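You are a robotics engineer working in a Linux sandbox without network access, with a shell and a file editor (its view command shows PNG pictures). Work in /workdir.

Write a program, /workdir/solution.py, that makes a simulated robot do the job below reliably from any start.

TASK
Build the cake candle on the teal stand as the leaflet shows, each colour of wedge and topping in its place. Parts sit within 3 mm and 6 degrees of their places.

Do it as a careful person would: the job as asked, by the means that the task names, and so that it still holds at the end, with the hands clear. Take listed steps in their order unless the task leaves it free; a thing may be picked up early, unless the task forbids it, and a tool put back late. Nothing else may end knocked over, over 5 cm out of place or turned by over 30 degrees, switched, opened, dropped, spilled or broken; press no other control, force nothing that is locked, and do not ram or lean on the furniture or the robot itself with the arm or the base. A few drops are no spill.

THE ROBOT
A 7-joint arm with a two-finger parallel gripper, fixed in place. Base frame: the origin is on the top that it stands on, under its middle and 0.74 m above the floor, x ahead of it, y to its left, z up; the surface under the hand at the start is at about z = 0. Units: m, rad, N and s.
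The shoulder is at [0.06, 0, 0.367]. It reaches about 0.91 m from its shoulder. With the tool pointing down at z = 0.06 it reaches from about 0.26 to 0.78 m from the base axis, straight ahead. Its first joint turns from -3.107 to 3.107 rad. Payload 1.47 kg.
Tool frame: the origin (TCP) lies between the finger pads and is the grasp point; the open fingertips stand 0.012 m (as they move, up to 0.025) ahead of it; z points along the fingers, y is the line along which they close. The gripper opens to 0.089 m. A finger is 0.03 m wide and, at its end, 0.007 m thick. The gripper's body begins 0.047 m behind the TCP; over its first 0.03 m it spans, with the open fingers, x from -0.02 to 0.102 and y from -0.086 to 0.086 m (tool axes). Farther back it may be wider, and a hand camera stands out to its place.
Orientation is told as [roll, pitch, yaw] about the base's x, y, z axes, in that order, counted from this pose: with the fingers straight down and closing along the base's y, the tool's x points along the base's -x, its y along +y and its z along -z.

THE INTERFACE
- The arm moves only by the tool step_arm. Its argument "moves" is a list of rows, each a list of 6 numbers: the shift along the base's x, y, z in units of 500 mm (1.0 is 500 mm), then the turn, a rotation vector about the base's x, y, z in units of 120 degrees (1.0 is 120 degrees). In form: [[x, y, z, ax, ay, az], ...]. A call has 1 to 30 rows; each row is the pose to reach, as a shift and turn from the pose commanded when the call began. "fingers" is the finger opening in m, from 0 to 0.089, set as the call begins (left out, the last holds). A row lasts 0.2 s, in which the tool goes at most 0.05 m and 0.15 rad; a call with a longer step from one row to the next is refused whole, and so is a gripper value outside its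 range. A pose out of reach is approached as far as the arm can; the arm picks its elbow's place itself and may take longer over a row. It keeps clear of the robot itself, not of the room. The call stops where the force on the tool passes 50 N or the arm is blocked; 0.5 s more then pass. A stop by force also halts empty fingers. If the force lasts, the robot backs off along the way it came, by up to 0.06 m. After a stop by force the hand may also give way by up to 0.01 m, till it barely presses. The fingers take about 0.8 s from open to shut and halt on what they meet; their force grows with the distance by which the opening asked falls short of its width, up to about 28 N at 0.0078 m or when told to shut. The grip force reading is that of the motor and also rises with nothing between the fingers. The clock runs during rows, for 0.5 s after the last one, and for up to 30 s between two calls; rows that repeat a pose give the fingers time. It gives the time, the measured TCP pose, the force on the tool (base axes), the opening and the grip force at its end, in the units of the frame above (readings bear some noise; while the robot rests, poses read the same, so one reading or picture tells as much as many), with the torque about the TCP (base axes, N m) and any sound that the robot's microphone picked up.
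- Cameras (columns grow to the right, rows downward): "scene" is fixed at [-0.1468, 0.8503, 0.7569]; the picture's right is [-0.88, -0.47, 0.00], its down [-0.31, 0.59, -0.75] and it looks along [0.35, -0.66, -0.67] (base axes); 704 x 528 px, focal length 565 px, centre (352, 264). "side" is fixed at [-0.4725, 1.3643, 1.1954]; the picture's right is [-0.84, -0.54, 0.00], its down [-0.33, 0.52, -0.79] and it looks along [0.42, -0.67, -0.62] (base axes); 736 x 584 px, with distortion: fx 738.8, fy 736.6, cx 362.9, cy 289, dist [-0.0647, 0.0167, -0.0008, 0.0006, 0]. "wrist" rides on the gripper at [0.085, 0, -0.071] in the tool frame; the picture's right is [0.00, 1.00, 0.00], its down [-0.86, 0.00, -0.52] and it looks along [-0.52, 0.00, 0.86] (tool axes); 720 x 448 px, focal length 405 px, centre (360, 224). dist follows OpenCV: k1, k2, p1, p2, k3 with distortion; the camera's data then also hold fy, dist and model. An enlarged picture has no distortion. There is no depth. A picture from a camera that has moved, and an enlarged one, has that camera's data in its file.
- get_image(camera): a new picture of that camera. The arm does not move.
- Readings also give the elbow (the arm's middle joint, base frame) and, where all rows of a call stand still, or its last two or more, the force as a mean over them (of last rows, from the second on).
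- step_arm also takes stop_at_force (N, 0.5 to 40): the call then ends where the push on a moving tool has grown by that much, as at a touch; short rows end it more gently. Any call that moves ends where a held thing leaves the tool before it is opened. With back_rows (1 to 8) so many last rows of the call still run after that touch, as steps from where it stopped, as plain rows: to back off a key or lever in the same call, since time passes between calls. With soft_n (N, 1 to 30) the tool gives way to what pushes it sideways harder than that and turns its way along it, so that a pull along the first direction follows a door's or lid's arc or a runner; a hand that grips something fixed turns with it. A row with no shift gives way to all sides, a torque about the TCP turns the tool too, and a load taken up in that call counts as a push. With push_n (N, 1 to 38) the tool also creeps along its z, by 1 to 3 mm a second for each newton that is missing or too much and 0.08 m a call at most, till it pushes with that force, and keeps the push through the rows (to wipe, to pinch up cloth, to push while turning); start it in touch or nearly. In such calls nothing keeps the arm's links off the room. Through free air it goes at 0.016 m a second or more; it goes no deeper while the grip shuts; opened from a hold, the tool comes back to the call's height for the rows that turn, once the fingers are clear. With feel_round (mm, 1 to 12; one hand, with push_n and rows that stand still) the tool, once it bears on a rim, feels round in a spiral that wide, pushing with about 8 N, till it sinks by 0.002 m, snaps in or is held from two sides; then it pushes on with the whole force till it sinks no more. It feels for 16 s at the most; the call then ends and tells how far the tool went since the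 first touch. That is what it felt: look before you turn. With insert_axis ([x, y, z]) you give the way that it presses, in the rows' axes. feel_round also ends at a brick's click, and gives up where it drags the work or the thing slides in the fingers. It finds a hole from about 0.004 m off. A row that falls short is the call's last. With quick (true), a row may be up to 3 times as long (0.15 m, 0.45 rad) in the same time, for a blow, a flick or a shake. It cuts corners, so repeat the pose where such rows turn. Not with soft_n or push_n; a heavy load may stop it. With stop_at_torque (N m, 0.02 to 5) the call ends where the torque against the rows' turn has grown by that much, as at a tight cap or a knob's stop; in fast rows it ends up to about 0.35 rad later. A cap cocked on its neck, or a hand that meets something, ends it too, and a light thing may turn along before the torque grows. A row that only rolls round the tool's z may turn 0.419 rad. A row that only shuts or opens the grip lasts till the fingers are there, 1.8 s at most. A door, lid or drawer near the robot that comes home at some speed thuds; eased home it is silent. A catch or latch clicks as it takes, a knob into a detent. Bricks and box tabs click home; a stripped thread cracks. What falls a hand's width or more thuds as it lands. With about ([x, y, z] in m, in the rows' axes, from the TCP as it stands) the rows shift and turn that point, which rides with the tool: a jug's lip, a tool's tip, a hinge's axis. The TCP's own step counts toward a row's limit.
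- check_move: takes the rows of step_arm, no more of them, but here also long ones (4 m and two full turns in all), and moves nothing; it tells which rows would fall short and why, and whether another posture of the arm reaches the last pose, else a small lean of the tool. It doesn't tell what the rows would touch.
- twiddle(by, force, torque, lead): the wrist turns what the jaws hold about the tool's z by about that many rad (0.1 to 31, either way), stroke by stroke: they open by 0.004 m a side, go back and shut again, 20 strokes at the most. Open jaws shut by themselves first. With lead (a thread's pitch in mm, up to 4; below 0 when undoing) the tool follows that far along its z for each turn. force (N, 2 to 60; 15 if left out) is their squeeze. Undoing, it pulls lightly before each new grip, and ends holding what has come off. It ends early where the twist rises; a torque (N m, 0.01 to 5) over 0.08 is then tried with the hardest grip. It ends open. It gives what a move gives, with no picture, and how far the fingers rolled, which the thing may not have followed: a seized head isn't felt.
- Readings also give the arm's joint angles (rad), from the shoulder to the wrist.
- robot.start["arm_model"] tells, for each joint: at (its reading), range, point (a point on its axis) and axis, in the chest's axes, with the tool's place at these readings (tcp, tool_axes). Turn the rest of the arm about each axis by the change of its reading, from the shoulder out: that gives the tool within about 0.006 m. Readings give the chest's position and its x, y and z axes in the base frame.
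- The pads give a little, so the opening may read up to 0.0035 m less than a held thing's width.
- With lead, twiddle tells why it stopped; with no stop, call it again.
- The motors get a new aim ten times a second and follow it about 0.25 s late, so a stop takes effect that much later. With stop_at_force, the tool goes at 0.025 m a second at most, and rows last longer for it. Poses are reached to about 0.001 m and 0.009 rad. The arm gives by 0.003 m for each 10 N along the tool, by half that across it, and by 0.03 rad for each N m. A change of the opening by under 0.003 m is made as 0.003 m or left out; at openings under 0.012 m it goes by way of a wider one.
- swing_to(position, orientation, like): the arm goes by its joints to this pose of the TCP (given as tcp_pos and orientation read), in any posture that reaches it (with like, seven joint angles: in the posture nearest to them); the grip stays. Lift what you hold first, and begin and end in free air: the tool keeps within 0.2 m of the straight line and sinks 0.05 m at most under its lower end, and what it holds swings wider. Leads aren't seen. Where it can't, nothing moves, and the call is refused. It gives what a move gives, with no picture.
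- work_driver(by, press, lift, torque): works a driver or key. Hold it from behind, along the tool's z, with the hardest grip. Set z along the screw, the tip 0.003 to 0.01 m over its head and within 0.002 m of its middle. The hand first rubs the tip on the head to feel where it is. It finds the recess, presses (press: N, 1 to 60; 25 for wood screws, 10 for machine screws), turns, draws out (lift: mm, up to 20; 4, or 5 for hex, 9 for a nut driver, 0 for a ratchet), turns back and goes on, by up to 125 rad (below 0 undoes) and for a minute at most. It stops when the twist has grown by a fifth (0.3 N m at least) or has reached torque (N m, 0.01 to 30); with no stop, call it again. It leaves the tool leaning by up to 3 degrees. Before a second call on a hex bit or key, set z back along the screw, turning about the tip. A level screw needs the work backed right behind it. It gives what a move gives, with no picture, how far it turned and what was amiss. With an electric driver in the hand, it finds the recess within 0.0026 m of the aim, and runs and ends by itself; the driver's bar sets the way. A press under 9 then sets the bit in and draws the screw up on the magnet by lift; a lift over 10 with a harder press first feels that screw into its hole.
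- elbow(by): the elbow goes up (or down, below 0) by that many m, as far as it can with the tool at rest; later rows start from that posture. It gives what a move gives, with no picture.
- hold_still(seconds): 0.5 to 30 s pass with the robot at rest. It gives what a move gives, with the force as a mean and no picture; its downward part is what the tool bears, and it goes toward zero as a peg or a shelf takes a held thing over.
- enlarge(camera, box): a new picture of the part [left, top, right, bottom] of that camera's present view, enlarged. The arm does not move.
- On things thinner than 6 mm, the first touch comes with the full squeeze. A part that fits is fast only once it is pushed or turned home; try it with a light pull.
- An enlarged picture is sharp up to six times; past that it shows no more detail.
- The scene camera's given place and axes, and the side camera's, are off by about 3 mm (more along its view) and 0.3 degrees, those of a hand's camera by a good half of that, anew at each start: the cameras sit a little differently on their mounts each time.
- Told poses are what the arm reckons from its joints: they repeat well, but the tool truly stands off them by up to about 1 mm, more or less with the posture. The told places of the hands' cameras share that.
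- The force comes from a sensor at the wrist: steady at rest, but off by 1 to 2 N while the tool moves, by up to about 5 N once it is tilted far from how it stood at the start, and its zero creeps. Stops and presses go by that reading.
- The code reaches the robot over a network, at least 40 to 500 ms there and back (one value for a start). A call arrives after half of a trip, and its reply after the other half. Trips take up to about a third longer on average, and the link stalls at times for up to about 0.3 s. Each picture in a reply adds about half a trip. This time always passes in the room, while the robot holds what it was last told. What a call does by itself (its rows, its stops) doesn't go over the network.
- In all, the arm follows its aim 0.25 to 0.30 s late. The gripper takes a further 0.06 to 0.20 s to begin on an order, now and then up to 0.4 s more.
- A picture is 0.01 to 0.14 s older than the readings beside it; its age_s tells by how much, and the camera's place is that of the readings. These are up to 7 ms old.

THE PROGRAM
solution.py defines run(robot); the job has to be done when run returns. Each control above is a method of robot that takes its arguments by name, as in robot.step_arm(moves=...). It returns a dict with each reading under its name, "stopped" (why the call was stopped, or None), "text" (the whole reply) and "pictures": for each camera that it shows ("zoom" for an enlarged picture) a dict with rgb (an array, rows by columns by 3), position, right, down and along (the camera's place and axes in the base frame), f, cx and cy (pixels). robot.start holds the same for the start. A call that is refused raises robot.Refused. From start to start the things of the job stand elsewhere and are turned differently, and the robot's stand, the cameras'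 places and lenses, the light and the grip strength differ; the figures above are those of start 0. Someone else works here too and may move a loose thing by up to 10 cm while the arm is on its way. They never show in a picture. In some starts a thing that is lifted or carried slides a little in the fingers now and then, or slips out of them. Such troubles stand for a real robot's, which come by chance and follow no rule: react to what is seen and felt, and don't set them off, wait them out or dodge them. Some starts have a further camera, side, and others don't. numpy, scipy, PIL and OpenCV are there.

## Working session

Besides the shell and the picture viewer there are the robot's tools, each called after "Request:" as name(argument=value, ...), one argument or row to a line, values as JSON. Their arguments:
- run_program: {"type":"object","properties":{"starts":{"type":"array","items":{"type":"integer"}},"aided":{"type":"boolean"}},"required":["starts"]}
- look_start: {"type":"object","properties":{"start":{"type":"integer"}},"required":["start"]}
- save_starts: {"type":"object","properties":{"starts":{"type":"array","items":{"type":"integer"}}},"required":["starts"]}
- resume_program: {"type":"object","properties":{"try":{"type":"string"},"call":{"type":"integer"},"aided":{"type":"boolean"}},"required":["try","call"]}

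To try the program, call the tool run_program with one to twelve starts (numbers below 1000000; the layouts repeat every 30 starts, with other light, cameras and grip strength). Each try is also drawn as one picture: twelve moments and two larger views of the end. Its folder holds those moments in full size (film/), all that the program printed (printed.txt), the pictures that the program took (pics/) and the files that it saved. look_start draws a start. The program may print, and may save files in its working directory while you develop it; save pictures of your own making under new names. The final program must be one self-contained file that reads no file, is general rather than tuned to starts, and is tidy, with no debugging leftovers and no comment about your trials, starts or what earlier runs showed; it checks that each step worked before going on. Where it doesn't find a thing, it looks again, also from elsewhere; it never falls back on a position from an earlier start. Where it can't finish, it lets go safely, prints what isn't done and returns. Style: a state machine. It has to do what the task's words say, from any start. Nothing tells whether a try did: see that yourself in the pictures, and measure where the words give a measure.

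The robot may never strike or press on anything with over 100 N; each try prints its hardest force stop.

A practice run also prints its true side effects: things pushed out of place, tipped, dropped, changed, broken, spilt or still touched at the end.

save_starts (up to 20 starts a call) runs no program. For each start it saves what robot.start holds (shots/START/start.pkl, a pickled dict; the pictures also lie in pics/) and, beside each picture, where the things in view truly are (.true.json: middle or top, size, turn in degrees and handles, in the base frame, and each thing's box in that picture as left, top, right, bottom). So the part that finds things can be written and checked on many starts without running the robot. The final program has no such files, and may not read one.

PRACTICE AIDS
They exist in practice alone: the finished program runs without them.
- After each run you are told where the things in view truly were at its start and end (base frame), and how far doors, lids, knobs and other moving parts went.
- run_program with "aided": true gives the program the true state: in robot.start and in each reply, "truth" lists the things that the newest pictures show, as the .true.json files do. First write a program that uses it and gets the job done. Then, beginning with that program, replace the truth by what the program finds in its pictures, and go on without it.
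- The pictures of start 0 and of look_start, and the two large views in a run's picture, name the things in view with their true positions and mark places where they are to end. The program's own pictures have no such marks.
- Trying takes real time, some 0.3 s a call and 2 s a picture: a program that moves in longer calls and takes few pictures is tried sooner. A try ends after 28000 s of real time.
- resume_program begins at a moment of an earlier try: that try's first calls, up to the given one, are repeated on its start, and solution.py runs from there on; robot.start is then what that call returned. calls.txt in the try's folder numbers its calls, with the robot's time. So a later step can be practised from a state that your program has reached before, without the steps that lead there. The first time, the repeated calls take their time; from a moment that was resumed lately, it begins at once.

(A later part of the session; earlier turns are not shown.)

```bash
cd /workdir && cat src/m6_scene.py
```

```text
# ---------------------------------------------------------------- what is where

HOVERS = {"wedge": 60 * MM, "candle": 60 * MM, "topping": 45 * MM, "flower": 45 * MM}
# Shifts and turns from its slot: within which a part counts as being there, as being in
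# its place, and as sitting so well that it isn't worth setting down again.
NEAR_SLOT = (8 * MM, 30 * DEG)
TOLERANCE = (2.8 * MM, 5.5 * DEG)
WELL_PLACED = {"wedge": (1.3 * MM, 2.5 * DEG), "candle": (1.1 * MM, 2.5 * DEG),
               "topping": (2.2 * MM, 5.5 * DEG), "flower": (1.8 * MM, 3.5 * DEG)}
VIEW_TO_VIEW = freedom((1.2 * MM * EX, 1.2 * MM * EY, 0.5 * MM * EZ))
NUDGED = freedom((0.7 * MM * EX, 0.7 * MM * EY), (0.015 * EZ,))
NEARBY = [np.zeros(6)] + [np.r_[2.2 * MM * heading(a), 0, 0, 0] for a in circle(6)]
CUP_TILT = 68 * DEG     # a topping so tilted lies with its belly in a hole and its peg beside it


@dataclass(eq=False)
class Part(Thing):
    """A part of the kit, with the views that show it where it is now."""
    views: list = field(default_factory=list)
    tries: int = 0
    looks: int = 0

    def remember(self, view):
        """Keep the nearest views, one from each direction."""
        kept = []
        for other in best_views([view] + self.views, self.middle, 9):
            if all(self.parallax(other, each) > 15 * DEG for each in kept):
                kept.append(other)
        self.views = kept[:4]

    def parallax(self, first, second):
        return np.arccos(min(unit(first.eye - self.middle) @ unit(second.eye - self.middle), 1))

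    def close_views(self):
        return [view for view in self.views if norm(view.eye - self.middle) < 0.26]

    @property
    def sure(self):
        """Whether it has been seen well enough to tell how it lies."""
        plain = self.upright and self.level < 3 * MM
        if plain and self.kind.family != "topping":
            return True
        views = self.views if plain else self.close_views()
        return bool(self.close_views()) and any(
            self.parallax(*pair) > 35 * DEG for pair in itertools.combinations(views, 2))


@dataclass(eq=False)
class Slot:
    """A place in the cake: on the stand, or on the part in the slot that carries it."""
    step: int
    kind: Kind
    frame: np.ndarray
    carrier: "Slot" = None
    part: Part = None
    done: bool = False
    tries: int = 0
    fills: int = 0


def leaflet_slots():
    """The cake as the leaflet shows it, with the stand's -y towards the reader."""
    slots = []
    sectors = 2 * [("pink", "strawberry"), ("brown", "cream swirl"), ("yellow", "blueberry")]
    for k, (colour, topping) in enumerate(sectors):
        frame = flat_pose(0, 0, STAND_FLOOR, (60 * k - 90) * DEG) @ pose(WEDGE_RADIUS * EX)
        wedge = Slot(2 + k // 3, KINDS[colour + " wedge"], frame)
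        slots += [wedge, Slot(5, KINDS[topping], pose(WEDGE_HOLE - PEG_LENGTH * EZ), wedge)]
    candle = Slot(4, KINDS["candle"], pose(STAND_FLOOR * EZ))
    return slots + [candle, Slot(6, KINDS["flower"], pose(CANDLE_SEAT * EZ), candle)]


class Scene:
    """What the robot believes to be where."""

    def __init__(self):
        self.robot = Thing(ROBOT, np.eye(4))
        self.stand = self.leaflet = self.rack = None
        self.parts = []
        self.missing = []       # parts that have gone from where they were last seen
        self.slots = leaflet_slots()
        self.clutter = Clutter()
        cells = square(0.88, 0.04) + BASE_AXIS + 10 * MM * EZ
        self.cells = cells[(norm(cells - BASE_AXIS) < 0.9) & (cells[:, 0] > -0.15)]
        self.sightings = np.zeros(len(self.cells))

    def fixtures(self):
        return [t for t in (self.robot, self.leaflet, self.stand, self.rack) if t]

    def things(self, *without):
        return [t for t in self.fixtures() + self.parts if t not in without]

    def around(self, *things):
        return beside(self.things(*things), things[0].middle)

    def seated(self, family=None):
        return [s.part for s in self.slots if s.part and family in (None, s.kind.family)]

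    def loose(self, kind=None):
        return [p for p in self.parts if p not in self.seated() and kind in (None, p.kind)]

    def lacking(self, kind):
        return kind.count - sum(part.kind is kind for part in self.parts)

    def on_cake(self, thing):
        return thing.middle[2] > 20 * MM and self.stand.covers(thing.middle, 0)

    def bounds(self, visited):
        """The sides within which there is no wall: round the table as far as it has been seen
        and where the hand has been, open towards the reader."""
        sides = footprint(np.vstack([self.clutter.bare, ROBOT.corners, visited]))
        if not self.leaflet:
            return sides
        back, foot = self.leaflet.frame[:2, 1], self.leaflet.frame[:2, 3]
        return np.vstack([sides[sides[:, :2] @ back > -0.8],
                          np.r_[back, -back @ foot - WALL_BEHIND_LEAFLET]])

    # -- the slots

    def base(self, slot):
        return slot.carrier.part if slot.carrier else self.stand

    def misfit(self, slot, part):
        """How far a part is shifted and turned from a slot."""
        seat = part.kind.twin(self.base(slot).frame @ slot.frame, part.frame)
        return np.array([norm(part.middle - place(seat, part.kind.middle)),
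                         angle_between(seat, part.frame)])

    def settle(self):
        """Work out which part is in which slot, and whether it sits well enough there."""
        for slot in self.slots:
            slot.part = next((part for part in self.parts if part.kind is slot.kind
                              and self.base(slot) and all(self.misfit(slot, part) < NEAR_SLOT)), None)
            if slot.part:
                slot.part.frame = slot.kind.twin(slot.part.frame, self.base(slot).frame @ slot.frame)
            limits = TOLERANCE if slot.done or slot.fills > 2 else WELL_PLACED[slot.kind.family]
            was = slot.done  #D
            slot.done = bool(slot.part) and all(self.misfit(slot, slot.part) < limits)
            if slot.part and not (was and slot.done): D("misfit", slot.done, self.misfit(slot, slot.part) / (MM, DEG), slot.part)  #D

    def unseat(self, part):
        for slot in self.slots:
            if slot.part is part:
                slot.part, slot.done = None, False

    # -- taking in pictures

    def map_table(self, view):
        self.clutter.find_table(view, self.things())
        self.sightings += coverage(view.tool[None], self.cells, self.fixtures())[0]

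    def carve(self, views):
        tall = [t for t in (self.robot, self.leaflet) if t]
        for view in views:
            self.clutter.carve(view, self.things(*tall), tall)

    def find_fixtures(self, views):
        if not self.stand:
            self.stand = next(iter(find(STAND, views, [self.robot], 1)), None)
        if self.stand:
            self.leaflet = find_leaflet(views, self.stand) or self.leaflet

    def discover(self, views, held=None):
        """Look in views for the parts whose places aren't known."""
        for kind in (kind for kind in KINDS.values() if self.lacking(kind)):
            lost = [part for part in self.missing if part.kind is kind]
            bases = [thing for thing in self.things(held) if lost and thing.deck]
            for thing in find(kind, views, self.things(), self.lacking(kind), bases):
                tries = 0
                if lost:
                    self.missing.remove(lost[0])
                    tries = lost.pop(0).tries
                self.parts.append(Part(kind, thing.frame, best_views(views, thing.middle), tries))
                D("found", self.parts[-1])  #D

    def presence(self, thing, view):
        """True or False where a view tells whether a thing is still in its place, else None."""
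        if view.depth(thing.middle) > 0.6 or not view.frames(view.project(thing.middle), -60):
            return None
        sights, scores = match(thing.kind, thing.frame, [view], self.around(thing),
                               square(3 * MM, 1.5 * MM))
        best = np.argmax(sights * scores)
        if sights[best, 0] > 0.3 and scores[best, 0] > 0.55:
            return True
        return False if sights.min() > 0.6 and scores.max() < 0.3 else None

    def observe(self, view, held=None):
        """Keep up with loose parts that have been moved, and with the clutter."""
        for part in (part for part in self.loose() if part is not held):
            there = self.presence(part, view)
            if there:
                part.remember(view)
            elif there is None:
                self.follow(part, view)
            else:
                D("gone", part)  #D
                self.forget(part)
        self.discover([view], held)
        self.map_table(view)
        self.carve([view])

    def follow(self, part, view):
        """Move a part that is out of sight to where a stray one like it shows close by."""
        if self.lacking(part.kind) or view.depth(part.middle) > 0.4:
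            return
        for thing in find(part.kind, [view], self.things(), 1):
            if norm(thing.middle - part.middle) < 0.11:
                D("moved", part, thing)  #D
                part.frame, part.views, part.looks = thing.frame, [view], 0

    def forget(self, part):
        """Give up a part's place; the table round it is then worth seeing again."""
        self.unseat(part)
        self.parts.remove(part)
        self.missing.append(Part(part.kind, part.frame, tries=part.tries))
        self.sightings *= 1 - np.exp(-(norm(self.cells - part.middle) / 0.25) ** 4)

    def relocate(self, part, view):
        """Fit a part anew with a close view; tells whether it is still there."""
        if self.on_cake(part):
            self.fit_cake(view, part)
        others = self.around(part)
        part.remember(view)
        for views in ([view, *(v for v in part.views if v is not view)], [view]):
            thing, score = locate(part.kind, part.middle, views, others, 9 * MM,
                                  base_under(others, part.middle), [part.frame])
            D("relocate", len(views), round(score, 2), thing)  #D
            if score > 0.5 and agreement(*match(part.kind, thing.frame, [view], others))[0] > 0.45:
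                part.frame, part.views = part.kind.twin(thing.frame, part.frame), views
                return True
        self.forget(part)
        return False

    def move_stand(self, frame):
        """Move the stand and all that is on it."""
        motion = frame @ np.linalg.inv(self.stand.frame)
        for thing in [self.stand] + self.seated():
            thing.frame = motion @ thing.frame

    def fit_cake(self, view, without=None):
        """Fit the stand with its wedges as they show from where the hand is now; tells
        whether they are still there."""
        self.move_stand(shifted(self.stand.frame, -self.stand.frame[2, 3] * EZ))
        body = [self.stand] + [part for part in self.seated("wedge") if part is not without]
        copies = [Thing(thing.kind, thing.frame) for thing in body]
        quality = refine_best(copies, [view], self.around(*body), VIEW_TO_VIEW, NEARBY)
        D("cake", round(quality, 2), (copies[0].middle - self.stand.middle) / MM, copies[0])  #D
        if quality < 0.35 or self.presence(copies[0], view) is False:
            return False
        self.move_stand(copies[0].frame)
        return True

    def fit_base(self, base, view):
        """Fit a thing that a part is to be set down on; tells whether it is still there."""
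        if base is self.rack:
            motions = np.hstack([VIEW_TO_VIEW, freedom(turns=(0.01 * EZ,))])
            base.frame = shifted(base.frame, -base.frame[2, 3] * EZ)
            quality = refine_best([base], [view], self.around(base), motions, NEARBY)
            D("rack", round(quality, 2), base)  #D
            return quality > 0.25
        if base is self.robot:
            return True
        if not self.fit_cake(view):
            return False
        if base is not self.stand:
            refine([base], [view], self.around(base), NUDGED)
        return self.presence(base, view) is not False

    def review(self, view):
        """Fit the stand and then each part in the cake; tells whether the stand is there."""
        if not self.fit_cake(view):
            return False
        refine([self.stand], [view], self.around(self.stand), NUDGED[:, :2])
        for part in self.seated():
            there = self.presence(part, view)
            if there:
                refine([part], [view], self.around(part), NUDGED)
                part.remember(view)
            elif there is False:
                D("stirred", part)  #D
                part.views, part.looks = [], 0
                self.relocate(part, view)
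        return True

    def refind_stand(self, view):
        """Find the stand and its turn near its last place; tells whether it is there."""
        frame, score = best_match(STAND, [self.stand.frame], [view], (), square(0.12, 3 * MM),
                                  slack=2.5 * MM)
        D("refind", round(score, 2), (frame - self.stand.frame)[:3, 3] / MM)  #D
        if score < 0.4:
            return False
        self.move_stand(frame)
        if self.seated("wedge"):
            frames = [self.stand.frame @ flat_pose(0, 0, 0, a) for a in span(80 * DEG, DEG)]
            scores = np.array([sum(agreement(*match(
                wedge.kind, frame @ np.linalg.inv(self.stand.frame) @ wedge.frame, [view]))[0]
                for wedge in self.seated("wedge")) for frame in frames])
            self.move_stand(frames[int(np.median(np.flatnonzero(scores > scores.max() - 0.05)))])
            return self.review(view)
        there = self.fit_cake(view)
        facing = yaw_of(self.leaflet.frame)
        yaw = facing + wrap(rib_bearing(self.stand, [view]) - facing, 60 * DEG)
        self.stand.frame = flat_pose(*self.stand.frame[:3, 3], yaw)
        return there

    # -- where a part can go

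    def slot_goals(self, slot):
        drops = (0, 2 * MM, 4 * MM) if slot.kind.waist else (0,)
        return [Goal(self.base(slot), slot.frame @ flat_pose(0, 0, 0, spin),
                     HOVERS[slot.kind.family], drop / (1.2 * MM), drop)
                for spin in circle(slot.kind.turns or 24) for drop in drops]

    def free_spots(self, part, count=6):
        """Spots of bare table with much room round them, within easy reach, and their costs."""
        cells = self.clutter.bare[self.clutter.over_table(self.clutter.bare, 0.08)]
        others = self.things(part)
        filled = np.vstack([place(t.frame, t.kind.cloud[::4]) for t in others]
                           + [self.clutter.foreign(self.things())])
        room = KDTree(filled[:, :2]).query(cells[:, :2])[0]
        behind = (cells - self.leaflet.frame[:3, 3]) @ self.leaflet.frame[:3, 1]
        merit = (np.minimum(room, 0.12) - 0.05 * norm(cells - self.stand.middle)
                 - 0.5 * np.maximum(np.abs(norm(cells - BASE_AXIS) - 0.47) - 0.1, 0))
        merit[(room < part.kind.radius + 15 * MM) | (behind > 0)] = -np.inf
        spots = []
        while len(spots) < count and np.isfinite(merit).any():
            spots.append((cells[merit.argmax()], 30 * (0.12 - merit.max())))
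            merit[norm(cells - spots[-1][0]) < 0.07] = -np.inf
        return spots

    def table_goals(self, part, rotation, cost=0.0):
        """Goals on free table for a part that is turned so, with any yaw."""
        return [Goal(self.robot, part.kind.resting(spot, turn(yaw * EZ) @ rotation),
                     HOVERS[part.kind.family], cost + crowded)
                for spot, crowded in self.free_spots(part) for yaw in circle(12)]

    def rack_goals(self, part, rotation, cost, drops):
        """Goals in the rack's free holes for a topping that is turned so, with any yaw."""
        free = [hole for hole, mouth in zip(RACK_HOLES, self.rack.sockets) if all(
            norm(other.middle - mouth) > other.kind.radius + 20 * MM
            for other in self.parts if other is not part)]
        return [Goal(self.rack, part.kind.nested(hole, turn(yaw * EZ) @ rotation),
                     HOVERS["topping"], cost + drop / (1.2 * MM), drop)
                for hole in free for yaw in circle(12) for drop in drops]

    def righting_goals(self, part):
        """Goals short of the cake at which a part is tilted less than it is now."""
        rotation, goals = part.frame[:3, :3], []
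        steepest = tilt_of(rotation) - 20 * DEG
        for tilt in [norm(rest) for rest in part.kind.rests if norm(rest) < steepest]:
            goals += self.table_goals(part, tipped(rotation, tilt), 1 + (tilt / (36 * DEG)) ** 2)
        if self.rack and part.kind.waist and steepest > 0:
            goals += self.rack_goals(part, tipped(rotation, 0), 0, (0, 2 * MM, 4 * MM))
            if steepest > CUP_TILT:
                goals += self.rack_goals(part, tipped(rotation, CUP_TILT), 5, (0,))
        return goals
```

```bash
cd /workdir && cat src/m7_job.py src/dev_wrap.py; cat st.py score.py ed.py
```

```text
# ---------------------------------------------------------------- the state machine

class State(enum.Enum):
    SURVEY = enum.auto()     # find the stand, the leaflet and the parts
    ALIGN = enum.auto()      # measure where the stand is and how it is turned
    CHOOSE = enum.auto()     # pick the next part and plan its transfer
    INSPECT = enum.auto()    # look at it from another side to tell how it lies
    SEARCH = enum.auto()     # look for a part that is missing
    APPROACH = enum.auto()   # go over the part and look at it again
    GRIP = enum.auto()       # take it and lift it
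    CARRY = enum.auto()      # bring it over its goal, measure both
    DIVERT = enum.auto()     # find another goal for a part that can't be set down at its own
    SET_DOWN = enum.auto()   # lower it till it touches
    RELEASE = enum.auto()    # let go and rise
    CHECK = enum.auto()      # see where it has ended
    REVIEW = enum.auto()     # look over the finished cake
    RETIRE = enum.auto()     # take the hand away and report
    DONE = enum.auto()


TRIES_PER_SLOT = 14
MOST_SEARCHES = 30
MOST_ALIGNMENTS = 8
LOOKING_HEIGHT = 0.38
TOUCH = 4.0
EASY_TRANSFER = 11.0
# How far above its goal a part may touch and still go home when it is let go, and the
# shifts that are tried in turn where it touches higher.
SEATING = {"wedge": 1.8 * MM, "candle": 2.5 * MM, "topping": 5.5 * MM, "flower": 4.5 * MM}
RETRIES = [np.zeros(3)] + [(1.3 + 0.2 * k) * MM * heading(2.4 * k) for k in range(6)]


class Job:
    """Each state is the method of its name, which returns the next state."""

    def __init__(self, robot):
        self.robot = robot
        self.arm = Arm(robot)
        self.scene = Scene()
        self.mount = np.eye(4)
        self.shunned = []       # tool poses that the arm failed to reach
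        self.bumps = np.zeros((0, 3))       # where the hand has met something unseen
        self.first_reach = np.vstack([place(self.arm.tool, places.reshape(-1, 3))
                                      for places, _ in hand_balls([FULLY_OPEN])])
        self.searches = self.alignments = 0
        self.slot = None        # the slot that the present transfer fills, if it fills one
        self.part = None
        self.transfer = None
        self.held = None        # the part's frame in the tool's, while it is held
        self.landings = self.diversions = 0
        self.aligned = self.reviewed = False

    def run(self):
        state = State.SURVEY
        while state is not State.DONE:
            D("--", state.name)  #D
            state = getattr(self, state.name.lower())()

    # -- moving and looking

    def obstacles(self, *without):
        scene = self.scene
        return Obstacles(self.arm.kinematics, scene.things(*without),
                         np.vstack([scene.clutter.foreign(scene.things()), self.bumps]),
                         scene.bounds(self.first_reach), 0 if scene.leaflet else 0.28,
                         self.shunned)

    def travel(self, goal):
        """Go round the obstacles to a tool pose; tells whether the tool got there."""
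        joints, good = self.arm.kinematics.solve(goal[None])
        carrying = self.held is not None
        load = place(self.held, self.part.kind.cloud[::6]) if carrying else None
        route = good[0] and self.obstacles(self.part if carrying else None).route(
            self.arm.joints, joints[0], self.arm.opening, load)
        if not route:
            D("no route", good)  #D
            return False
        stops = [*self.arm.kinematics.forward(np.array(route))[0][:-1], goal]
        for stop, posture in zip(stops, route):
            before, joints = self.arm.aim, self.arm.joints
            if not self.arm.swing(stop, posture):
                if self.arm.bumped:
                    ahead = shifted(self.arm.tool, 0.02 * unit((stop - before)[:3, 3]))
                    self.bumps = np.vstack([self.bumps, place(ahead, BODY_BALLS[0][0] * MM),
                                            ahead[:3, 3]])
                    self.arm.swing(before, joints)
                return False
        return True

    def look(self):
        picture = self.robot.get_image(camera="wrist")["pictures"]["wrist"]
        return View(picture, self.mount, self.arm.tool, self.arm.opening)

    def look_from(self, tools, costs):
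        """A view from the cheapest of the tool poses that the arm can get to, or None."""
        obstacles = self.obstacles()
        joints, good = self.arm.kinematics.solve(tools)
        room = np.minimum(obstacles.hand_room(tools, self.arm.opening), obstacles.arm_room(joints))
        usable = np.flatnonzero(good & (room > 12 * MM) & np.isfinite(costs))
        for k in usable[np.argsort((costs + effort(joints, self.arm.joints))[usable])][:8]:
            if self.travel(tools[k]):
                return self.look()
        return None

    def look_over(self, centre, directions, distance):
        """A view of as much as may be of the table that has been seen least round a centre."""
        scene = self.scene
        wanted = np.exp(-(norm(scene.cells - centre) / 0.55) ** 4) * 0.3 ** scene.sightings
        if scene.leaflet:
            ahead = place(np.linalg.inv(scene.leaflet.frame), scene.cells)[:, 1]
            wanted *= ahead < WALL_BEHIND_LEAFLET
        wanted *= ~screened(centre + 5 * EZ, scene.fixtures(), scene.cells) + 0.0
        targets = np.unique(np.round(scene.cells[np.argsort(-wanted)[:300]] / 0.12), axis=0) * 0.12
        tools = camera_tools(targets, directions, distance, 8)
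        tools = tools[norm((tools[:, :3, 3] - centre)[:, :2]) < 0.55]
        gains = coverage(tools, scene.cells, scene.fixtures()) @ wanted
        return self.look_from(tools, 6 - 6 * gains / max(gains.max(), 1e-9))

    def look_at(self, thing, distance, lean, avoid=()):
        """A view of a thing from about so far aslant, and not from the given places."""
        directions = [EZ] + [d for slant in (15, 30, 45) for d in leaning(slant * DEG, circle(12))]
        tools = camera_tools([thing.middle], directions, distance)
        rays = unit((tools @ CAMERA)[:, :3, 3] - thing.middle)
        costs = ((np.arccos(np.minimum(rays[:, 2], 1)) - lean) / (20 * DEG)) ** 2
        for eye in avoid:
            costs += 3 * np.maximum(rays @ unit(eye - thing.middle), 0) ** 3
        shown = coverage(tools, place(thing.frame, thing.kind.corners[::3]),
                         self.scene.things(thing, *self.scene.seated()))
        return self.look_from(tools, costs + 6 * (1 - shown.mean(1)))

    def holding(self):
        return not self.arm.emptied and abs(self.arm.opening - self.transfer.width) < 4.5 * MM

    def hover(self):
        """The tool's pose over the part that it is to take."""
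        return shifted(self.part.frame @ self.transfer.grasp, self.transfer.way)

    def landing(self):
        """The tool's pose that puts the held part at its goal."""
        return self.transfer.goal.frame @ np.linalg.inv(self.held)

    def room(self, tool, way, opening):
        """How much room there is for the hand to come down a way to a pose and go back."""
        return self.obstacles(self.part).visit(
            tool[None], way[None], np.array([[self.transfer.width], [opening]]))[0][0]

    def plan(self, slot):
        """Plan the part's next transfer: to the slot if that is easy, else to where it stands
        straighter or has more room."""
        scene, part = self.scene, self.part
        planner = functools.partial(plan_transfer, self.obstacles(part), part,
                                    present=self.arm.joints)
        direct = planner(scene.slot_goals(slot))
        staged = None
        if not direct or direct.cost > EASY_TRANSFER:
            staged = planner(scene.righting_goals(part))
        if not direct and not staged and part is not slot.part:
            staged = planner(scene.table_goals(part, part.frame[:3, :3]))
        self.slot, self.transfer = (None, staged) if staged else (slot, direct)
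        D("plan", part, scene.slots.index(slot), direct, staged)  #D

    def lose_part(self):
        """The part has left the fingers."""
        print("The", self.part.kind.name, "slipped out of the fingers.")
        D("SLIP", self.part)  #D
        self.part.frame = shifted(self.arm.tool, -self.arm.tool[2, 3] * EZ) @ self.held
        self.scene.forget(self.part)
        self.held = None
        return State.SEARCH

    # -- the states

    def survey(self):
        scene, arm = self.scene, self.arm
        arm.slide(shifted(arm.aim, max(LOOKING_HEIGHT - arm.aim[2, 3], 0) * EZ))
        start, views, gauges = arm.aim[:3, 3] * (1, 1, 0), [self.look()], []
        scene.map_table(views[0])
        while len(views) < (7 if scene.leaflet else 16):
            view = self.look_over(scene.stand.middle if scene.stand else start,
                                  [EZ] + leaning(20 * DEG, circle(6)), 0.52)
            if not view:
                break
            views.append(view)
            if not gauges:
                for opening in (0.048, 0.02):
                    arm.fingers(opening)
                    gauges.append(self.look())
                arm.fingers(FULLY_OPEN)
            self.mount = calibrate(views + gauges)
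            scene.find_fixtures(views)
            scene.map_table(view)
            D("survey", view.eye, scene.stand, scene.leaflet)  #D
        if not scene.leaflet:
            print("The stand and the leaflet were not found.")
            return State.RETIRE
        scene.rack = find_rack(views, scene.things())
        scene.discover(views)
        scene.carve(views)
        return State.ALIGN

    def align(self):
        self.alignments += 1
        eyes = []
        for distance in (0.3, 0.42, 0.5) if self.alignments <= MOST_ALIGNMENTS else ():
            view = self.look_at(self.scene.stand, distance, 0, eyes)
            if view and self.scene.refind_stand(view):
                self.scene.observe(view)
                self.aligned = True
                return State.CHOOSE
            eyes += [view.eye] if view else []
        print("The stand could not be measured.")
        return State.RETIRE

    def choose(self):
        scene = self.scene
        if not self.aligned:
            return State.ALIGN
        scene.settle()
        slots = [s for s in scene.slots if not s.done and (s.tries < TRIES_PER_SLOT or not s.part)]
        if not slots:
            return State.RETIRE if self.reviewed else State.REVIEW
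        step = min(slot.step for slot in slots)
        slots = [s for s in slots if s.step == step and s.tries < TRIES_PER_SLOT]
        pairs = [(slot, part) for slot in slots
                 for part in ([slot.part] if slot.part else scene.loose(slot.kind))]
        if not pairs:
            return State.SEARCH if slots else State.RETIRE
        slot, self.part = min(pairs, key=lambda pair: (
            pair[1].tries // 3 - 2 * scene.on_cake(pair[1]), pair[1].upright))
        if not self.part.sure and self.part.looks < 4:
            return State.INSPECT
        slot.tries += 1
        self.part.tries += 1
        self.plan(slot)
        if not self.transfer:
            self.part.tries += 3
        return State.APPROACH if self.transfer else State.CHOOSE

    def inspect(self):
        part = self.part
        part.looks += 1
        self.arm.fingers(FULLY_OPEN)
        view = self.look_at(part, 0.18, 35 * DEG,
                            [view.eye for view in part.close_views() or part.views[:1]])
        if view:
            self.scene.relocate(part, view)
            self.scene.observe(view)
        return State.CHOOSE

    def search(self):
        scene = self.scene
        self.searches += 1
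        if self.searches > MOST_SEARCHES:
            return State.RETIRE
        self.arm.fingers(FULLY_OPEN)
        lost = next((part for part in scene.missing if part.looks < 3), None)
        if lost:
            view = self.look_at(lost, 0.3, 20 * DEG * lost.looks, [v.eye for v in lost.views])
            lost.looks += 1
            lost.views += [view] if view else []
        else:
            slant = (20, 40)[self.searches % 2] * DEG
            view = self.look_over(scene.stand.middle, [EZ] + leaning(slant, circle(6)), 0.4)
        if view:
            scene.observe(view)
        return State.CHOOSE

    def approach(self):
        scene, part, transfer = self.scene, self.part, self.transfer
        self.arm.fingers(transfer.opening)
        if not self.travel(self.hover()):
            self.shunned.append(part.frame @ transfer.grasp)
            return State.CHOOSE
        view = self.look()
        scene.relocate(part, view)
        scene.observe(view)
        if part not in scene.parts:
            return State.CHOOSE
        near = (norm((self.hover() - self.arm.aim)[:3, 3]) < 10 * MM
                and angle_between(self.hover(), self.arm.aim) < 12 * DEG)
        room = self.room(part.frame @ transfer.grasp, transfer.way, transfer.opening)
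        D("near", near, "room", room / MM)  #D
        return State.GRIP if near and room > -0.2 * MM else State.CHOOSE

    def grip(self):
        arm, part, transfer = self.arm, self.part, self.transfer
        tool = part.frame @ transfer.grasp
        arm.slide(self.hover())
        part.views, part.looks = [], 0
        short = arm.lower(tool, transfer.way, TOUCH + 1)
        if short > 2 * MM:
            D("TOUCHED", short / MM)  #D
            self.shunned.append(tool)
            arm.slide(shifted(arm.aim, transfer.way))
            return State.CHOOSE
        arm.fingers(0)
        D("grip", arm.opening / MM, transfer.width / MM, (arm.tool - tool)[:3, 3] / MM)  #D
        if not self.holding():
            arm.fingers(max(transfer.opening, arm.opening + RELEASE_GAP))
            arm.slide(shifted(arm.aim, transfer.way))
            return State.CHOOSE
        self.scene.unseat(part)
        self.held = np.linalg.inv(arm.tool) @ part.frame
        self.held[1, 3] = np.linalg.inv(transfer.grasp)[1, 3]
        self.landings = self.diversions = 0
        self.reviewed = False
        arm.slide(shifted(arm.aim, transfer.way))
        return State.CARRY

    def carry(self):
        scene, part, goal = self.scene, self.part, self.transfer.goal
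        arrived = self.holding() and self.travel(shifted(self.landing(), goal.hover * EZ))
        if not self.holding():
            return self.lose_part()
        if not arrived:
            self.shunned.append(self.landing())
            return State.DIVERT
        view = self.look()
        part.frame = view.tool @ self.held
        before = np.linalg.inv(view.tool) @ part.frame  #D
        quality = fit_held(part, view)
        D("held", round(quality, 2), part, (np.linalg.inv(view.tool) @ part.frame - before)[:3, 3] / MM, angle_between(view.tool @ before, part.frame) / DEG)  #D
        if quality > 0.3:
            self.held = np.linalg.inv(view.tool) @ part.frame
        scene.observe(view, part)
        if not scene.fit_base(goal.base, view):
            self.slot, self.aligned = None, False
            return State.DIVERT
        room = self.room(self.landing(), goal.hover * EZ, self.transfer.width + RELEASE_GAP)
        D("room", room / MM)  #D
        return State.SET_DOWN if room > -1.5 * MM or self.diversions > 2 else State.DIVERT

    def divert(self):
        scene, part, transfer = self.scene, self.part, self.transfer
        self.diversions += 1
        self.landings = 0
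        part.frame = self.arm.tool @ self.held
        rest = min([0] + [norm(rest) for rest in part.kind.rests],
                   key=lambda tilt: abs(tilt - tilt_of(part.frame)))
        goals = scene.table_goals(part, tipped(part.frame[:3, :3], rest), 6)
        if self.slot and self.diversions < 2:
            goals += scene.slot_goals(self.slot)
        goal = goals and self.diversions < 6 and best_goal(
            self.obstacles(part), np.linalg.inv(self.held), transfer.width, goals)
        D("divert", goal and goal.frame[:3, 3])  #D
        if not goal or goal.base is scene.robot:
            self.slot = None
        if goal:
            transfer.goal = goal
            return State.CARRY
        print("There is no way to a place for the", part.kind.name, "- it is put straight down.")
        transfer.goal = Goal(scene.robot, shifted(part.frame, -part.level * EZ), transfer.goal.hover)
        self.arm.lower(self.landing(), EZ, TOUCH, 2 * MM)
        return State.RELEASE

    def set_down(self):
        arm, goal = self.arm, self.transfer.goal
        landing = shifted(self.landing(), RETRIES[self.landings])
        above = shifted(landing, goal.hover * EZ)
        arm.slide(above)
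        short = np.inf
        if self.holding():
            short = arm.lower(landing, EZ, TOUCH, 0 if goal.drop else 1.5 * MM)
        D("short", short / MM, (arm.tool - landing)[:3, 3] / MM)  #D
        if not self.holding():
            return self.lose_part()
        self.landings += 1
        leeway = SEATING[self.part.kind.family] if self.slot else 5.5 * MM
        if short + goal.drop < leeway + (self.landings > 3) * 1.5 * MM:
            return State.RELEASE
        arm.slide(above, 0.05)
        if self.landings < (len(RETRIES) if goal.base is not self.scene.robot else 2):
            return State.CARRY
        self.shunned.append(landing)
        self.diversions += 1
        return State.DIVERT

    def release(self):
        arm, part, goal = self.arm, self.part, self.transfer.goal
        part.frame = goal.base.frame @ goal.seat
        self.held = None
        if self.slot:
            self.slot.fills += 1
        arm.fingers(self.transfer.width + RELEASE_GAP)
        arm.slide(shifted(arm.aim, goal.hover * EZ), 0.06)
        return State.CHECK

    def check(self):
        scene, part = self.scene, self.part
        if self.slot:
            view = self.look_at(part, 0.21, 15 * DEG, [scene.stand.middle + 0.11 * EZ])
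        else:
            view = self.look()
        if not view:
            return State.CHOOSE
        if self.slot:
            self.aligned = scene.review(view)
        scene.relocate(part, view)
        scene.settle()
        scene.observe(view)
        return State.CHOOSE

    def review(self):
        eyes = []
        for _ in range(2):
            view = self.look_at(self.scene.stand, 0.26, 25 * DEG, eyes)
            if view:
                self.aligned &= self.scene.review(view)
                eyes.append(view.eye)
        self.reviewed = True
        return State.CHOOSE

    def retire(self):
        if self.scene.stand:
            self.look_at(self.scene.stand, 0.35, 0)
        for slot in self.scene.slots:
            if not slot.done:
                print(f"Not done: a {slot.kind.name} of step {slot.step} is not in its place.")
        if all(slot.done for slot in self.scene.slots):
            print("The cake is built.")
        return State.DONE


def run(robot):
    Job(robot).run()


# ================= dev only
import pickle as _pk, time as _time, traceback as _tb
_TRUE={'pink wax cake wedge':'pink wedge','brown wax cake wedge':'brown wedge','yellow wax cake wedge':'yellow wedge','wax strawberry':'strawberry','wax blueberry':'blueberry','wax cream swirl':'cream swirl','cream centre candle':'candle','purple wax flower':'flower','topping rack':'rack','leaflet':'leaflet'}
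_T={'truth':[],'out':None,'n':0,'pic':0,'t0':_time.process_time()}
def _name(t): return 'stand' if 'stand' in t['name'] else _TRUE.get(t['name'])
def _fmt(x):
    if isinstance(x,Thing):
        c=place(x.frame,(x.kind.corners.min(0)+x.kind.corners.max(0))/2)
        s='<%s %s t%.0f y%.0f'%(x.kind.name,np.round(c*1000).astype(int).tolist(),tilt_of(x.frame)/DEG,(yaw_of(x.frame) if x.upright else bearing(x.frame[:3,2]))/DEG)
        T=[t for t in _T['truth'] if _name(t)==x.kind.name]
        if T:
            t=min(T,key=lambda t:norm(t['centre']-c)); s+=' ERR %s t%.0f'%(np.round((c-t['centre'])*1000,1).tolist(),t['tilt'])
            if x.kind.turns or x.kind.family in('stand','leaflet'): s+=' dy%.1f'%(wrap(yaw_of(x.frame)-t['yaw']*DEG,2*np.pi/(x.kind.turns or 1))/DEG)
        return s+'>'
    if isinstance(x,Transfer):
        G=x.goal.frame@x.grasp
        return '<cost%.1f w%.0f op%.0f way%.0f place%.0f goal %s t%.0f drop%.1f>'%(x.cost,x.width*1e3,x.opening*1e3,np.arccos(x.way[2]/norm(x.way))/DEG,180-tilt_of(G)/DEG,np.round(x.goal.frame[:3,3]*1e3).astype(int).tolist(),tilt_of(x.goal.frame)/DEG,x.goal.drop*1e3)
    if isinstance(x,np.ndarray): return str(np.round(x,2 if x.dtype!=bool else 0).tolist()) if x.dtype!=bool else str(x.tolist())
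    if isinstance(x,(float,np.floating)): return '%.2f'%x
    return str(x)
def D(*a):
    if a[0]=='held' and 'log' in _T: _T['log'][_T['last']][2]['held']=(a[2].kind.name,a[2].frame.copy())
    if _T['out']: _T['out'].write('%4d p%-3d %5.0fs '%(_T['n'],_T['pic'],_time.process_time()-_T['t0'])+' '.join(map(_fmt,a))+'\n'); _T['out'].flush()
class _Rec:
    def __init__(s,r):
        s._r=r; s.Refused=r.Refused; s.start={k:v for k,v in r.start.items() if k!='truth'}; s.log=[('start',{},s._slim(r.start))]
    def _slim(s,r):
        r=dict(r)
        if r.get('pictures'): r['pictures']={k:{a:(cv2.imencode('.png',b)[1] if a=='rgb' else b) for a,b in p.items()} for k,p in r['pictures'].items()}
        return r
    def __getattr__(s,name):
        def call(**kw):
            _T['n']+=1
            try: r=getattr(s._r,name)(**kw)
            except s.Refused as e: s.log.append((name,kw,str(e))); D('REFUSED',name,e); raise
            s.log.append((name,kw,s._slim(r)))
            if r.get('pictures'): _T['pic']+=1; _T['truth']=r.get('truth') or []; _T['last']=len(s.log)-1; _T['log']=s.log
            if r.get('stopped') and not(kw.get('stop_at_force')): D('STOPPED',name,r['stopped'])
            return {k:v for k,v in r.items() if k!='truth'}
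        return call
_run=run
def run(robot):
    _T['out']=open('trace.txt','w'); rec=_Rec(robot)
    try: _run(rec)
    except Exception: D(_tb.format_exc()); print(_tb.format_exc()[-600:])
    finally:
        try:
            for cam in ('scene','wrist'): rec.get_image(camera=cam)
        except Exception: pass
        _pk.dump(rec.log,open('log.pkl','wb'))
"""st.py RUN regex [a b]: compact trace grep"""
import sys,re,glob
r=glob.glob(f'runs/{sys.argv[1]}')[0]; a,b=(int(sys.argv[3]),int(sys.argv[4])) if len(sys.argv)>3 else (0,1e9); last=None
for l in open(r+'/trace.txt'):
    m=re.match(r'\s*(\d+) (p\d+) +\d+s (.*)',l)
    if not m: print(l.rstrip()[:200]); continue
    s=m[3].replace(', ',',').replace('cream swirl','sw').replace('strawberry','str').replace('blueberry','blu').replace(' wedge','').replace(' drop0.0','').replace(' way0','')
    if a<=int(m[1])<=b and re.search(sys.argv[2],s) and s!=last: print(m[1],s[:190]); last=s
"""score.py RUNPREFIX: end state of aided runs against the leaflet + trace summary"""
import sys,glob,pickle,re,collections,numpy as np
def wrap(a,p): return (a+p/2)%p-p/2
def score(T):
    st=[t for t in T if 'stand' in t['name']]
    if not st: return 'no stand in truth'
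    st=st[0]; c=np.array(st['centre'][:2]); bad=[]; worst=0; wa=0
    want=[]
    for k,(col,top,z) in enumerate(2*[('pink','strawberry',.079),('brown','swirl',.078),('yellow','blueberry',.074)]):
        a=np.radians(st['yaw']+60*k-90); h=np.array([np.cos(a),np.sin(a)])
        want+=[(col+' wax',np.r_[c+.047*h,.054],np.degrees(a),360),(top,np.r_[c+.053*h,z],0,0)]
    want+=[('centre candle',np.r_[c,.075],0,0),('flower',np.r_[c,.105],st['yaw'],60)]
    for n,p,yaw,per in want:
        C=[t for t in T if n in t['name']]
        if not C: bad.append(n+' unseen'); continue
        t=min(C,key=lambda t:np.linalg.norm(t['centre']-p)); d=np.linalg.norm(t['centre']-p)*1e3
        a=max(abs(wrap(t['yaw']-yaw,per)) if per else 0,t['tilt'])
        if d>3 or a>6: bad.append('%s %.1fmm %.0fdeg'%(n,d,a))
        else: worst=max(worst,d); wa=max(wa,a)
    return ('OK' if not bad else 'BAD '+'; '.join(bad))+' (worst %.1fmm %.0fdeg)'%(worst,wa)
if __name__=='__main__':
  for pre in sys.argv[1:]:
    for r in sorted(glob.glob(f'runs/{pre}*')):
        try: L=pickle.load(open(r+'/log.pkl','rb'))
        except Exception as e: print(r,e); continue
        T=[]
        for e in L[-2:]:
            for t in (e[2].get('truth') or []) if isinstance(e[2],dict) else []:
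                if t not in T: T.append(t)
        tr=open(r+'/trace.txt').read(); c=collections.Counter(re.findall(r'-- (\w+)',tr))
        clock=[e[2]['clock'] for e in L if isinstance(e[2],dict) and 'clock' in e[2]][-1]
        print(r[5:],'L%d'%(int(r.split('start')[1])%30),score(T) if T else '-','|',' '.join(f'{k[:5].lower()}{c[k]}' for k in ('ALIGN','INSPECT','SEARCH','APPROACH','GRIP','CARRY','RELEASE') ),'stop%d ref%d'%(tr.count('STOPPED'),tr.count('REFUSED')),'TB'*('Traceback' in tr),'%ds'%clock,tr.split('\n')[-2].split()[2] if 'Traceback' not in tr else '')
def sub(p,*pairs):
    p='/workdir/src/'+p; s=open(p).read()
    for a,b in zip(pairs[::2],pairs[1::2]):
        assert a in s,(p,a[:80]); s=s.replace(a,b)
    open(p,'w').write(s)
def cut(p,start,end,new):
    p='/workdir/src/'+p; s=open(p).read(); a=s.index(start); b=s.index(end,a) if end else len(s)
    open(p,'w').write(s[:a]+new+s[b:])
```

View /workdir/runs/012_start18/pics/000_scene.png

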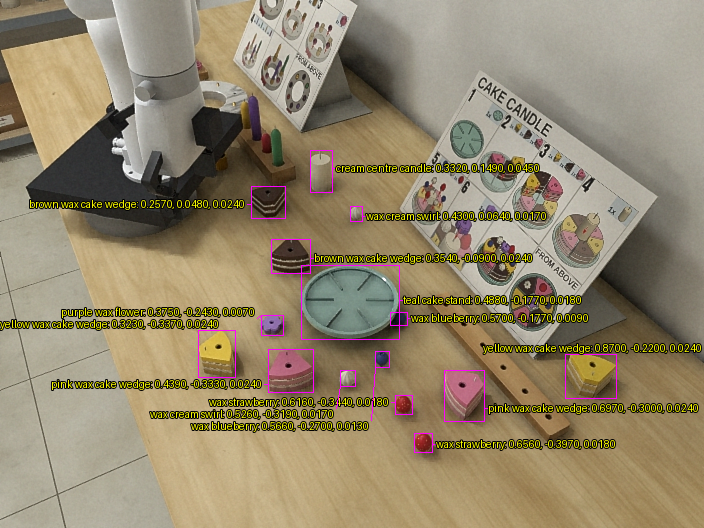

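```bash
cd /workdir && cat plantest.py topexp.py topeval.py; ls runs | tail -40
```

```text
from dev import *
from lib import _fmt
def world(i):
    P,S,R=true_things(i); L=layout(i).get('leaflet'); L=(L if L is not None else S.frame@pose((.02,.305,0)))@pose((0,-.0965,0))
    return P,S,R,Thing(LEAFLET,L)
def desc(t,part):
    if t is None: return 'None'
    T=part.frame@t.grasp; G=t.goal.frame@t.grasp
    return 'c%.1f pick%d place%d op%d way%d ->%s t%d d%d'%(t.cost,180-tilt_of(T)/DEG,180-tilt_of(G)/DEG,(t.opening-t.width)*1e3,np.arccos(t.way[2]/norm(t.way))/DEG,t.goal.base.kind.name[:5],round(tilt_of(t.goal.frame)/DEG),round(t.goal.drop*1e3))
class R0:
    class Refused(Exception): pass
def job(i):
    r=R0(); r.start=start(i); r.start.setdefault('stopped',None); j=Job(r); s=j.scene
    P,s.stand,s.rack,s.leaflet=world(i); s.parts=[Part(p.kind,p.frame) for p in P]
    c=s.clutter; loc=place(np.linalg.inv(s.stand.frame),c.cells); ok=(abs(loc[:,0])<.62)&(loc[:,1]>-.6)&(loc[:,1]<.39)
    c.bare=c.cells[ok]; c.sides=footprint(c.bare); j.arm.joints=RAISED_POSTURE.copy()
    return j
if __name__=='__main__':
  for i in map(int,sys.argv[1:]):
    j=job(i); s=j.scene; out=[]
    for n in range(40):
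        s.settle(); slots=[x for x in s.slots if not x.done and x.tries<5 and s.base(x)]
        if not slots: break
        step=min(x.step for x in slots); pairs=[(x,p) for x in slots if x.step==step for p in s.loose(x.kind)]
        slot,p=min(pairs,key=lambda q:(q[1].tries//3,q[1].upright)); j.part=p; slot.tries+=1; p.tries+=1; t0=time.time(); j.plan(slot); t=j.transfer
        if t is None or t.cost>6 or not p.upright or time.time()-t0>3: out.append('%s t%d: %s %.0fs'%(p.kind.name[:5],round(tilt_of(p.frame)/DEG),desc(t,p),time.time()-t0))
        if t: p.frame=t.goal.base.frame@t.goal.seat
        else: p.tries+=3
    print(i,'ALL' if all(x.done for x in s.slots) else 'FAIL','\n   '.join(out),flush=True)
from logs import *
import functools,sys
@functools.lru_cache(1)
def PM(run): 
    P,M=pickle.load(open(f'tmp/P_{run}.pkl','rb')); return {d['n']:d for d in P if d['cam']=='wrist'},M
def setup(e):
    P,M=PM(e['run']); V=[view(P[n],M) for n in e['ns']]; c=np.array(e['t']['centre']); T=[]
    for n in e['ns']:
        for t in tthings(P[n]):
            if t.tilt<4 and t.kind is not LEAFLET and norm((t.middle-c)[:2])+abs(t.middle[2]-c[2])*(t.kind.family!='topping')>.006 and all(norm(t.middle-o.middle)>.01 or t.kind is not o.kind for o in T): T.append(t)
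    T=beside(T,c); return V,c,T,base_under(T,c)
def subsets(V,c):
    par=lambda a,b: np.arccos(min(1,unit(a.eye-c)@unit(b.eye-c)))
    S=[[0]]; far=[k for k in range(1,len(V)) if par(V[0],V[k])>30*DEG]
    if far: S.append([0,far[0]])
    if far and len(V)>2: S.append([0,far[0]]+[k for k in range(1,len(V)) if k!=far[0]][:1])
    return S
if __name__=='__main__':
  E=pickle.load(open('tmp/eps.pkl','rb')); out=[]
  for e in E[int(sys.argv[1])::2]:
    V,c,T,base=setup(e); kind=KINDS[e['name']]
    for S in subsets(V,c):
        views=[V[k] for k in S]; frames=rest_frames(kind,c+(.002,-.002,0),base); shifts=square(9*MM,1.5*MM)
        sc=np.array([agreement(*match(kind,f,views,T,shifts)) for f in frames]); C=[]
        for k in np.argsort(-sc.max(1)):
            f=shifted(frames[k],shifts[sc[k]>sc[k].max()-.02].mean(0))
            if len(C)<8 and all(f[:3,2]@o[0][:3,2]<np.cos(25*DEG) or abs(f[2,3]-o[0][2,3])>.006 for o in C): C.append((f,sc[k].max()))
        rows=[]
        for f,s in C:
            th=Thing(kind,f); m=ON_TABLE if not base or th.upright else np.hstack([ON_TABLE,UNEVEN])
            q=refine([th],views,T,m); fines=[]
            for sl in (.7,1.1):
                sg,scs=match(kind,th.frame,views,T,square(1.2*MM,.4*MM),slack=sl*MM); fines.append(agreement(sg.max(0),scs.max(0)))
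            rows.append((tilt_of(th.frame)/DEG,s,q,*fines,norm(place(th.frame,(kind.corners.min(0)+kind.corners.max(0))/2)-c)/MM))
        out.append((e,S,np.array(rows)))
  pickle.dump(out,open(f'tmp/exp{sys.argv[1]}.pkl','wb'))
import pickle,numpy as np,collections
R=sum((pickle.load(open(f'tmp/exp{k}.pkl','rb')) for k in (0,1)),[])
for label,w in [('coarse',(1,0,0,0)),('q',(0,1,0,0)),('f.7',(0,0,1,0)),('f1.1',(0,0,0,1)),('q+f.7',(0,.5,.5,0)),('q+f1.1',(0,.5,0,.5))]:
  s=''
  for cake in (0,1):
    for nv in (1,2,3):
        ok=[];mg=[]
        for e,S,r in R:
            if len(S)!=nv or (e['t']['centre'][2]>.06)!=cake: continue
            sc=r[:,1:5]@w; k=sc.argmax(); o=np.sort(sc)[::-1]
            ok.append(abs(r[k,0]-e['t']['tilt'])<14 and r[k,5]<5); mg.append(o[0]-o[1] if len(o)>1 else 1)
        ok=np.array(ok);mg=np.array(mg); s+=' | %s%d %d/%d m%.2f w%.2f'%('TC'[cake],nv,(~ok).sum(),len(ok),np.percentile(mg[ok],25),mg[~ok].max() if (~ok).any() else 0)
  print('%-7s'%label,s)
003_start0
004_start0
005_start1
006_start1
007_start31
008_start35
008_start37
008_start40
008_start44
008_start46
008_start48
008_start49
008_start54
009_start60
009_start62
010_start62
010_start64
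010_start68
010_start69
010_start71
010_start72
010_start73
010_start75
011_start61
011_start65
011_start66
011_start76
011_start78
011_start84
012_start18
```

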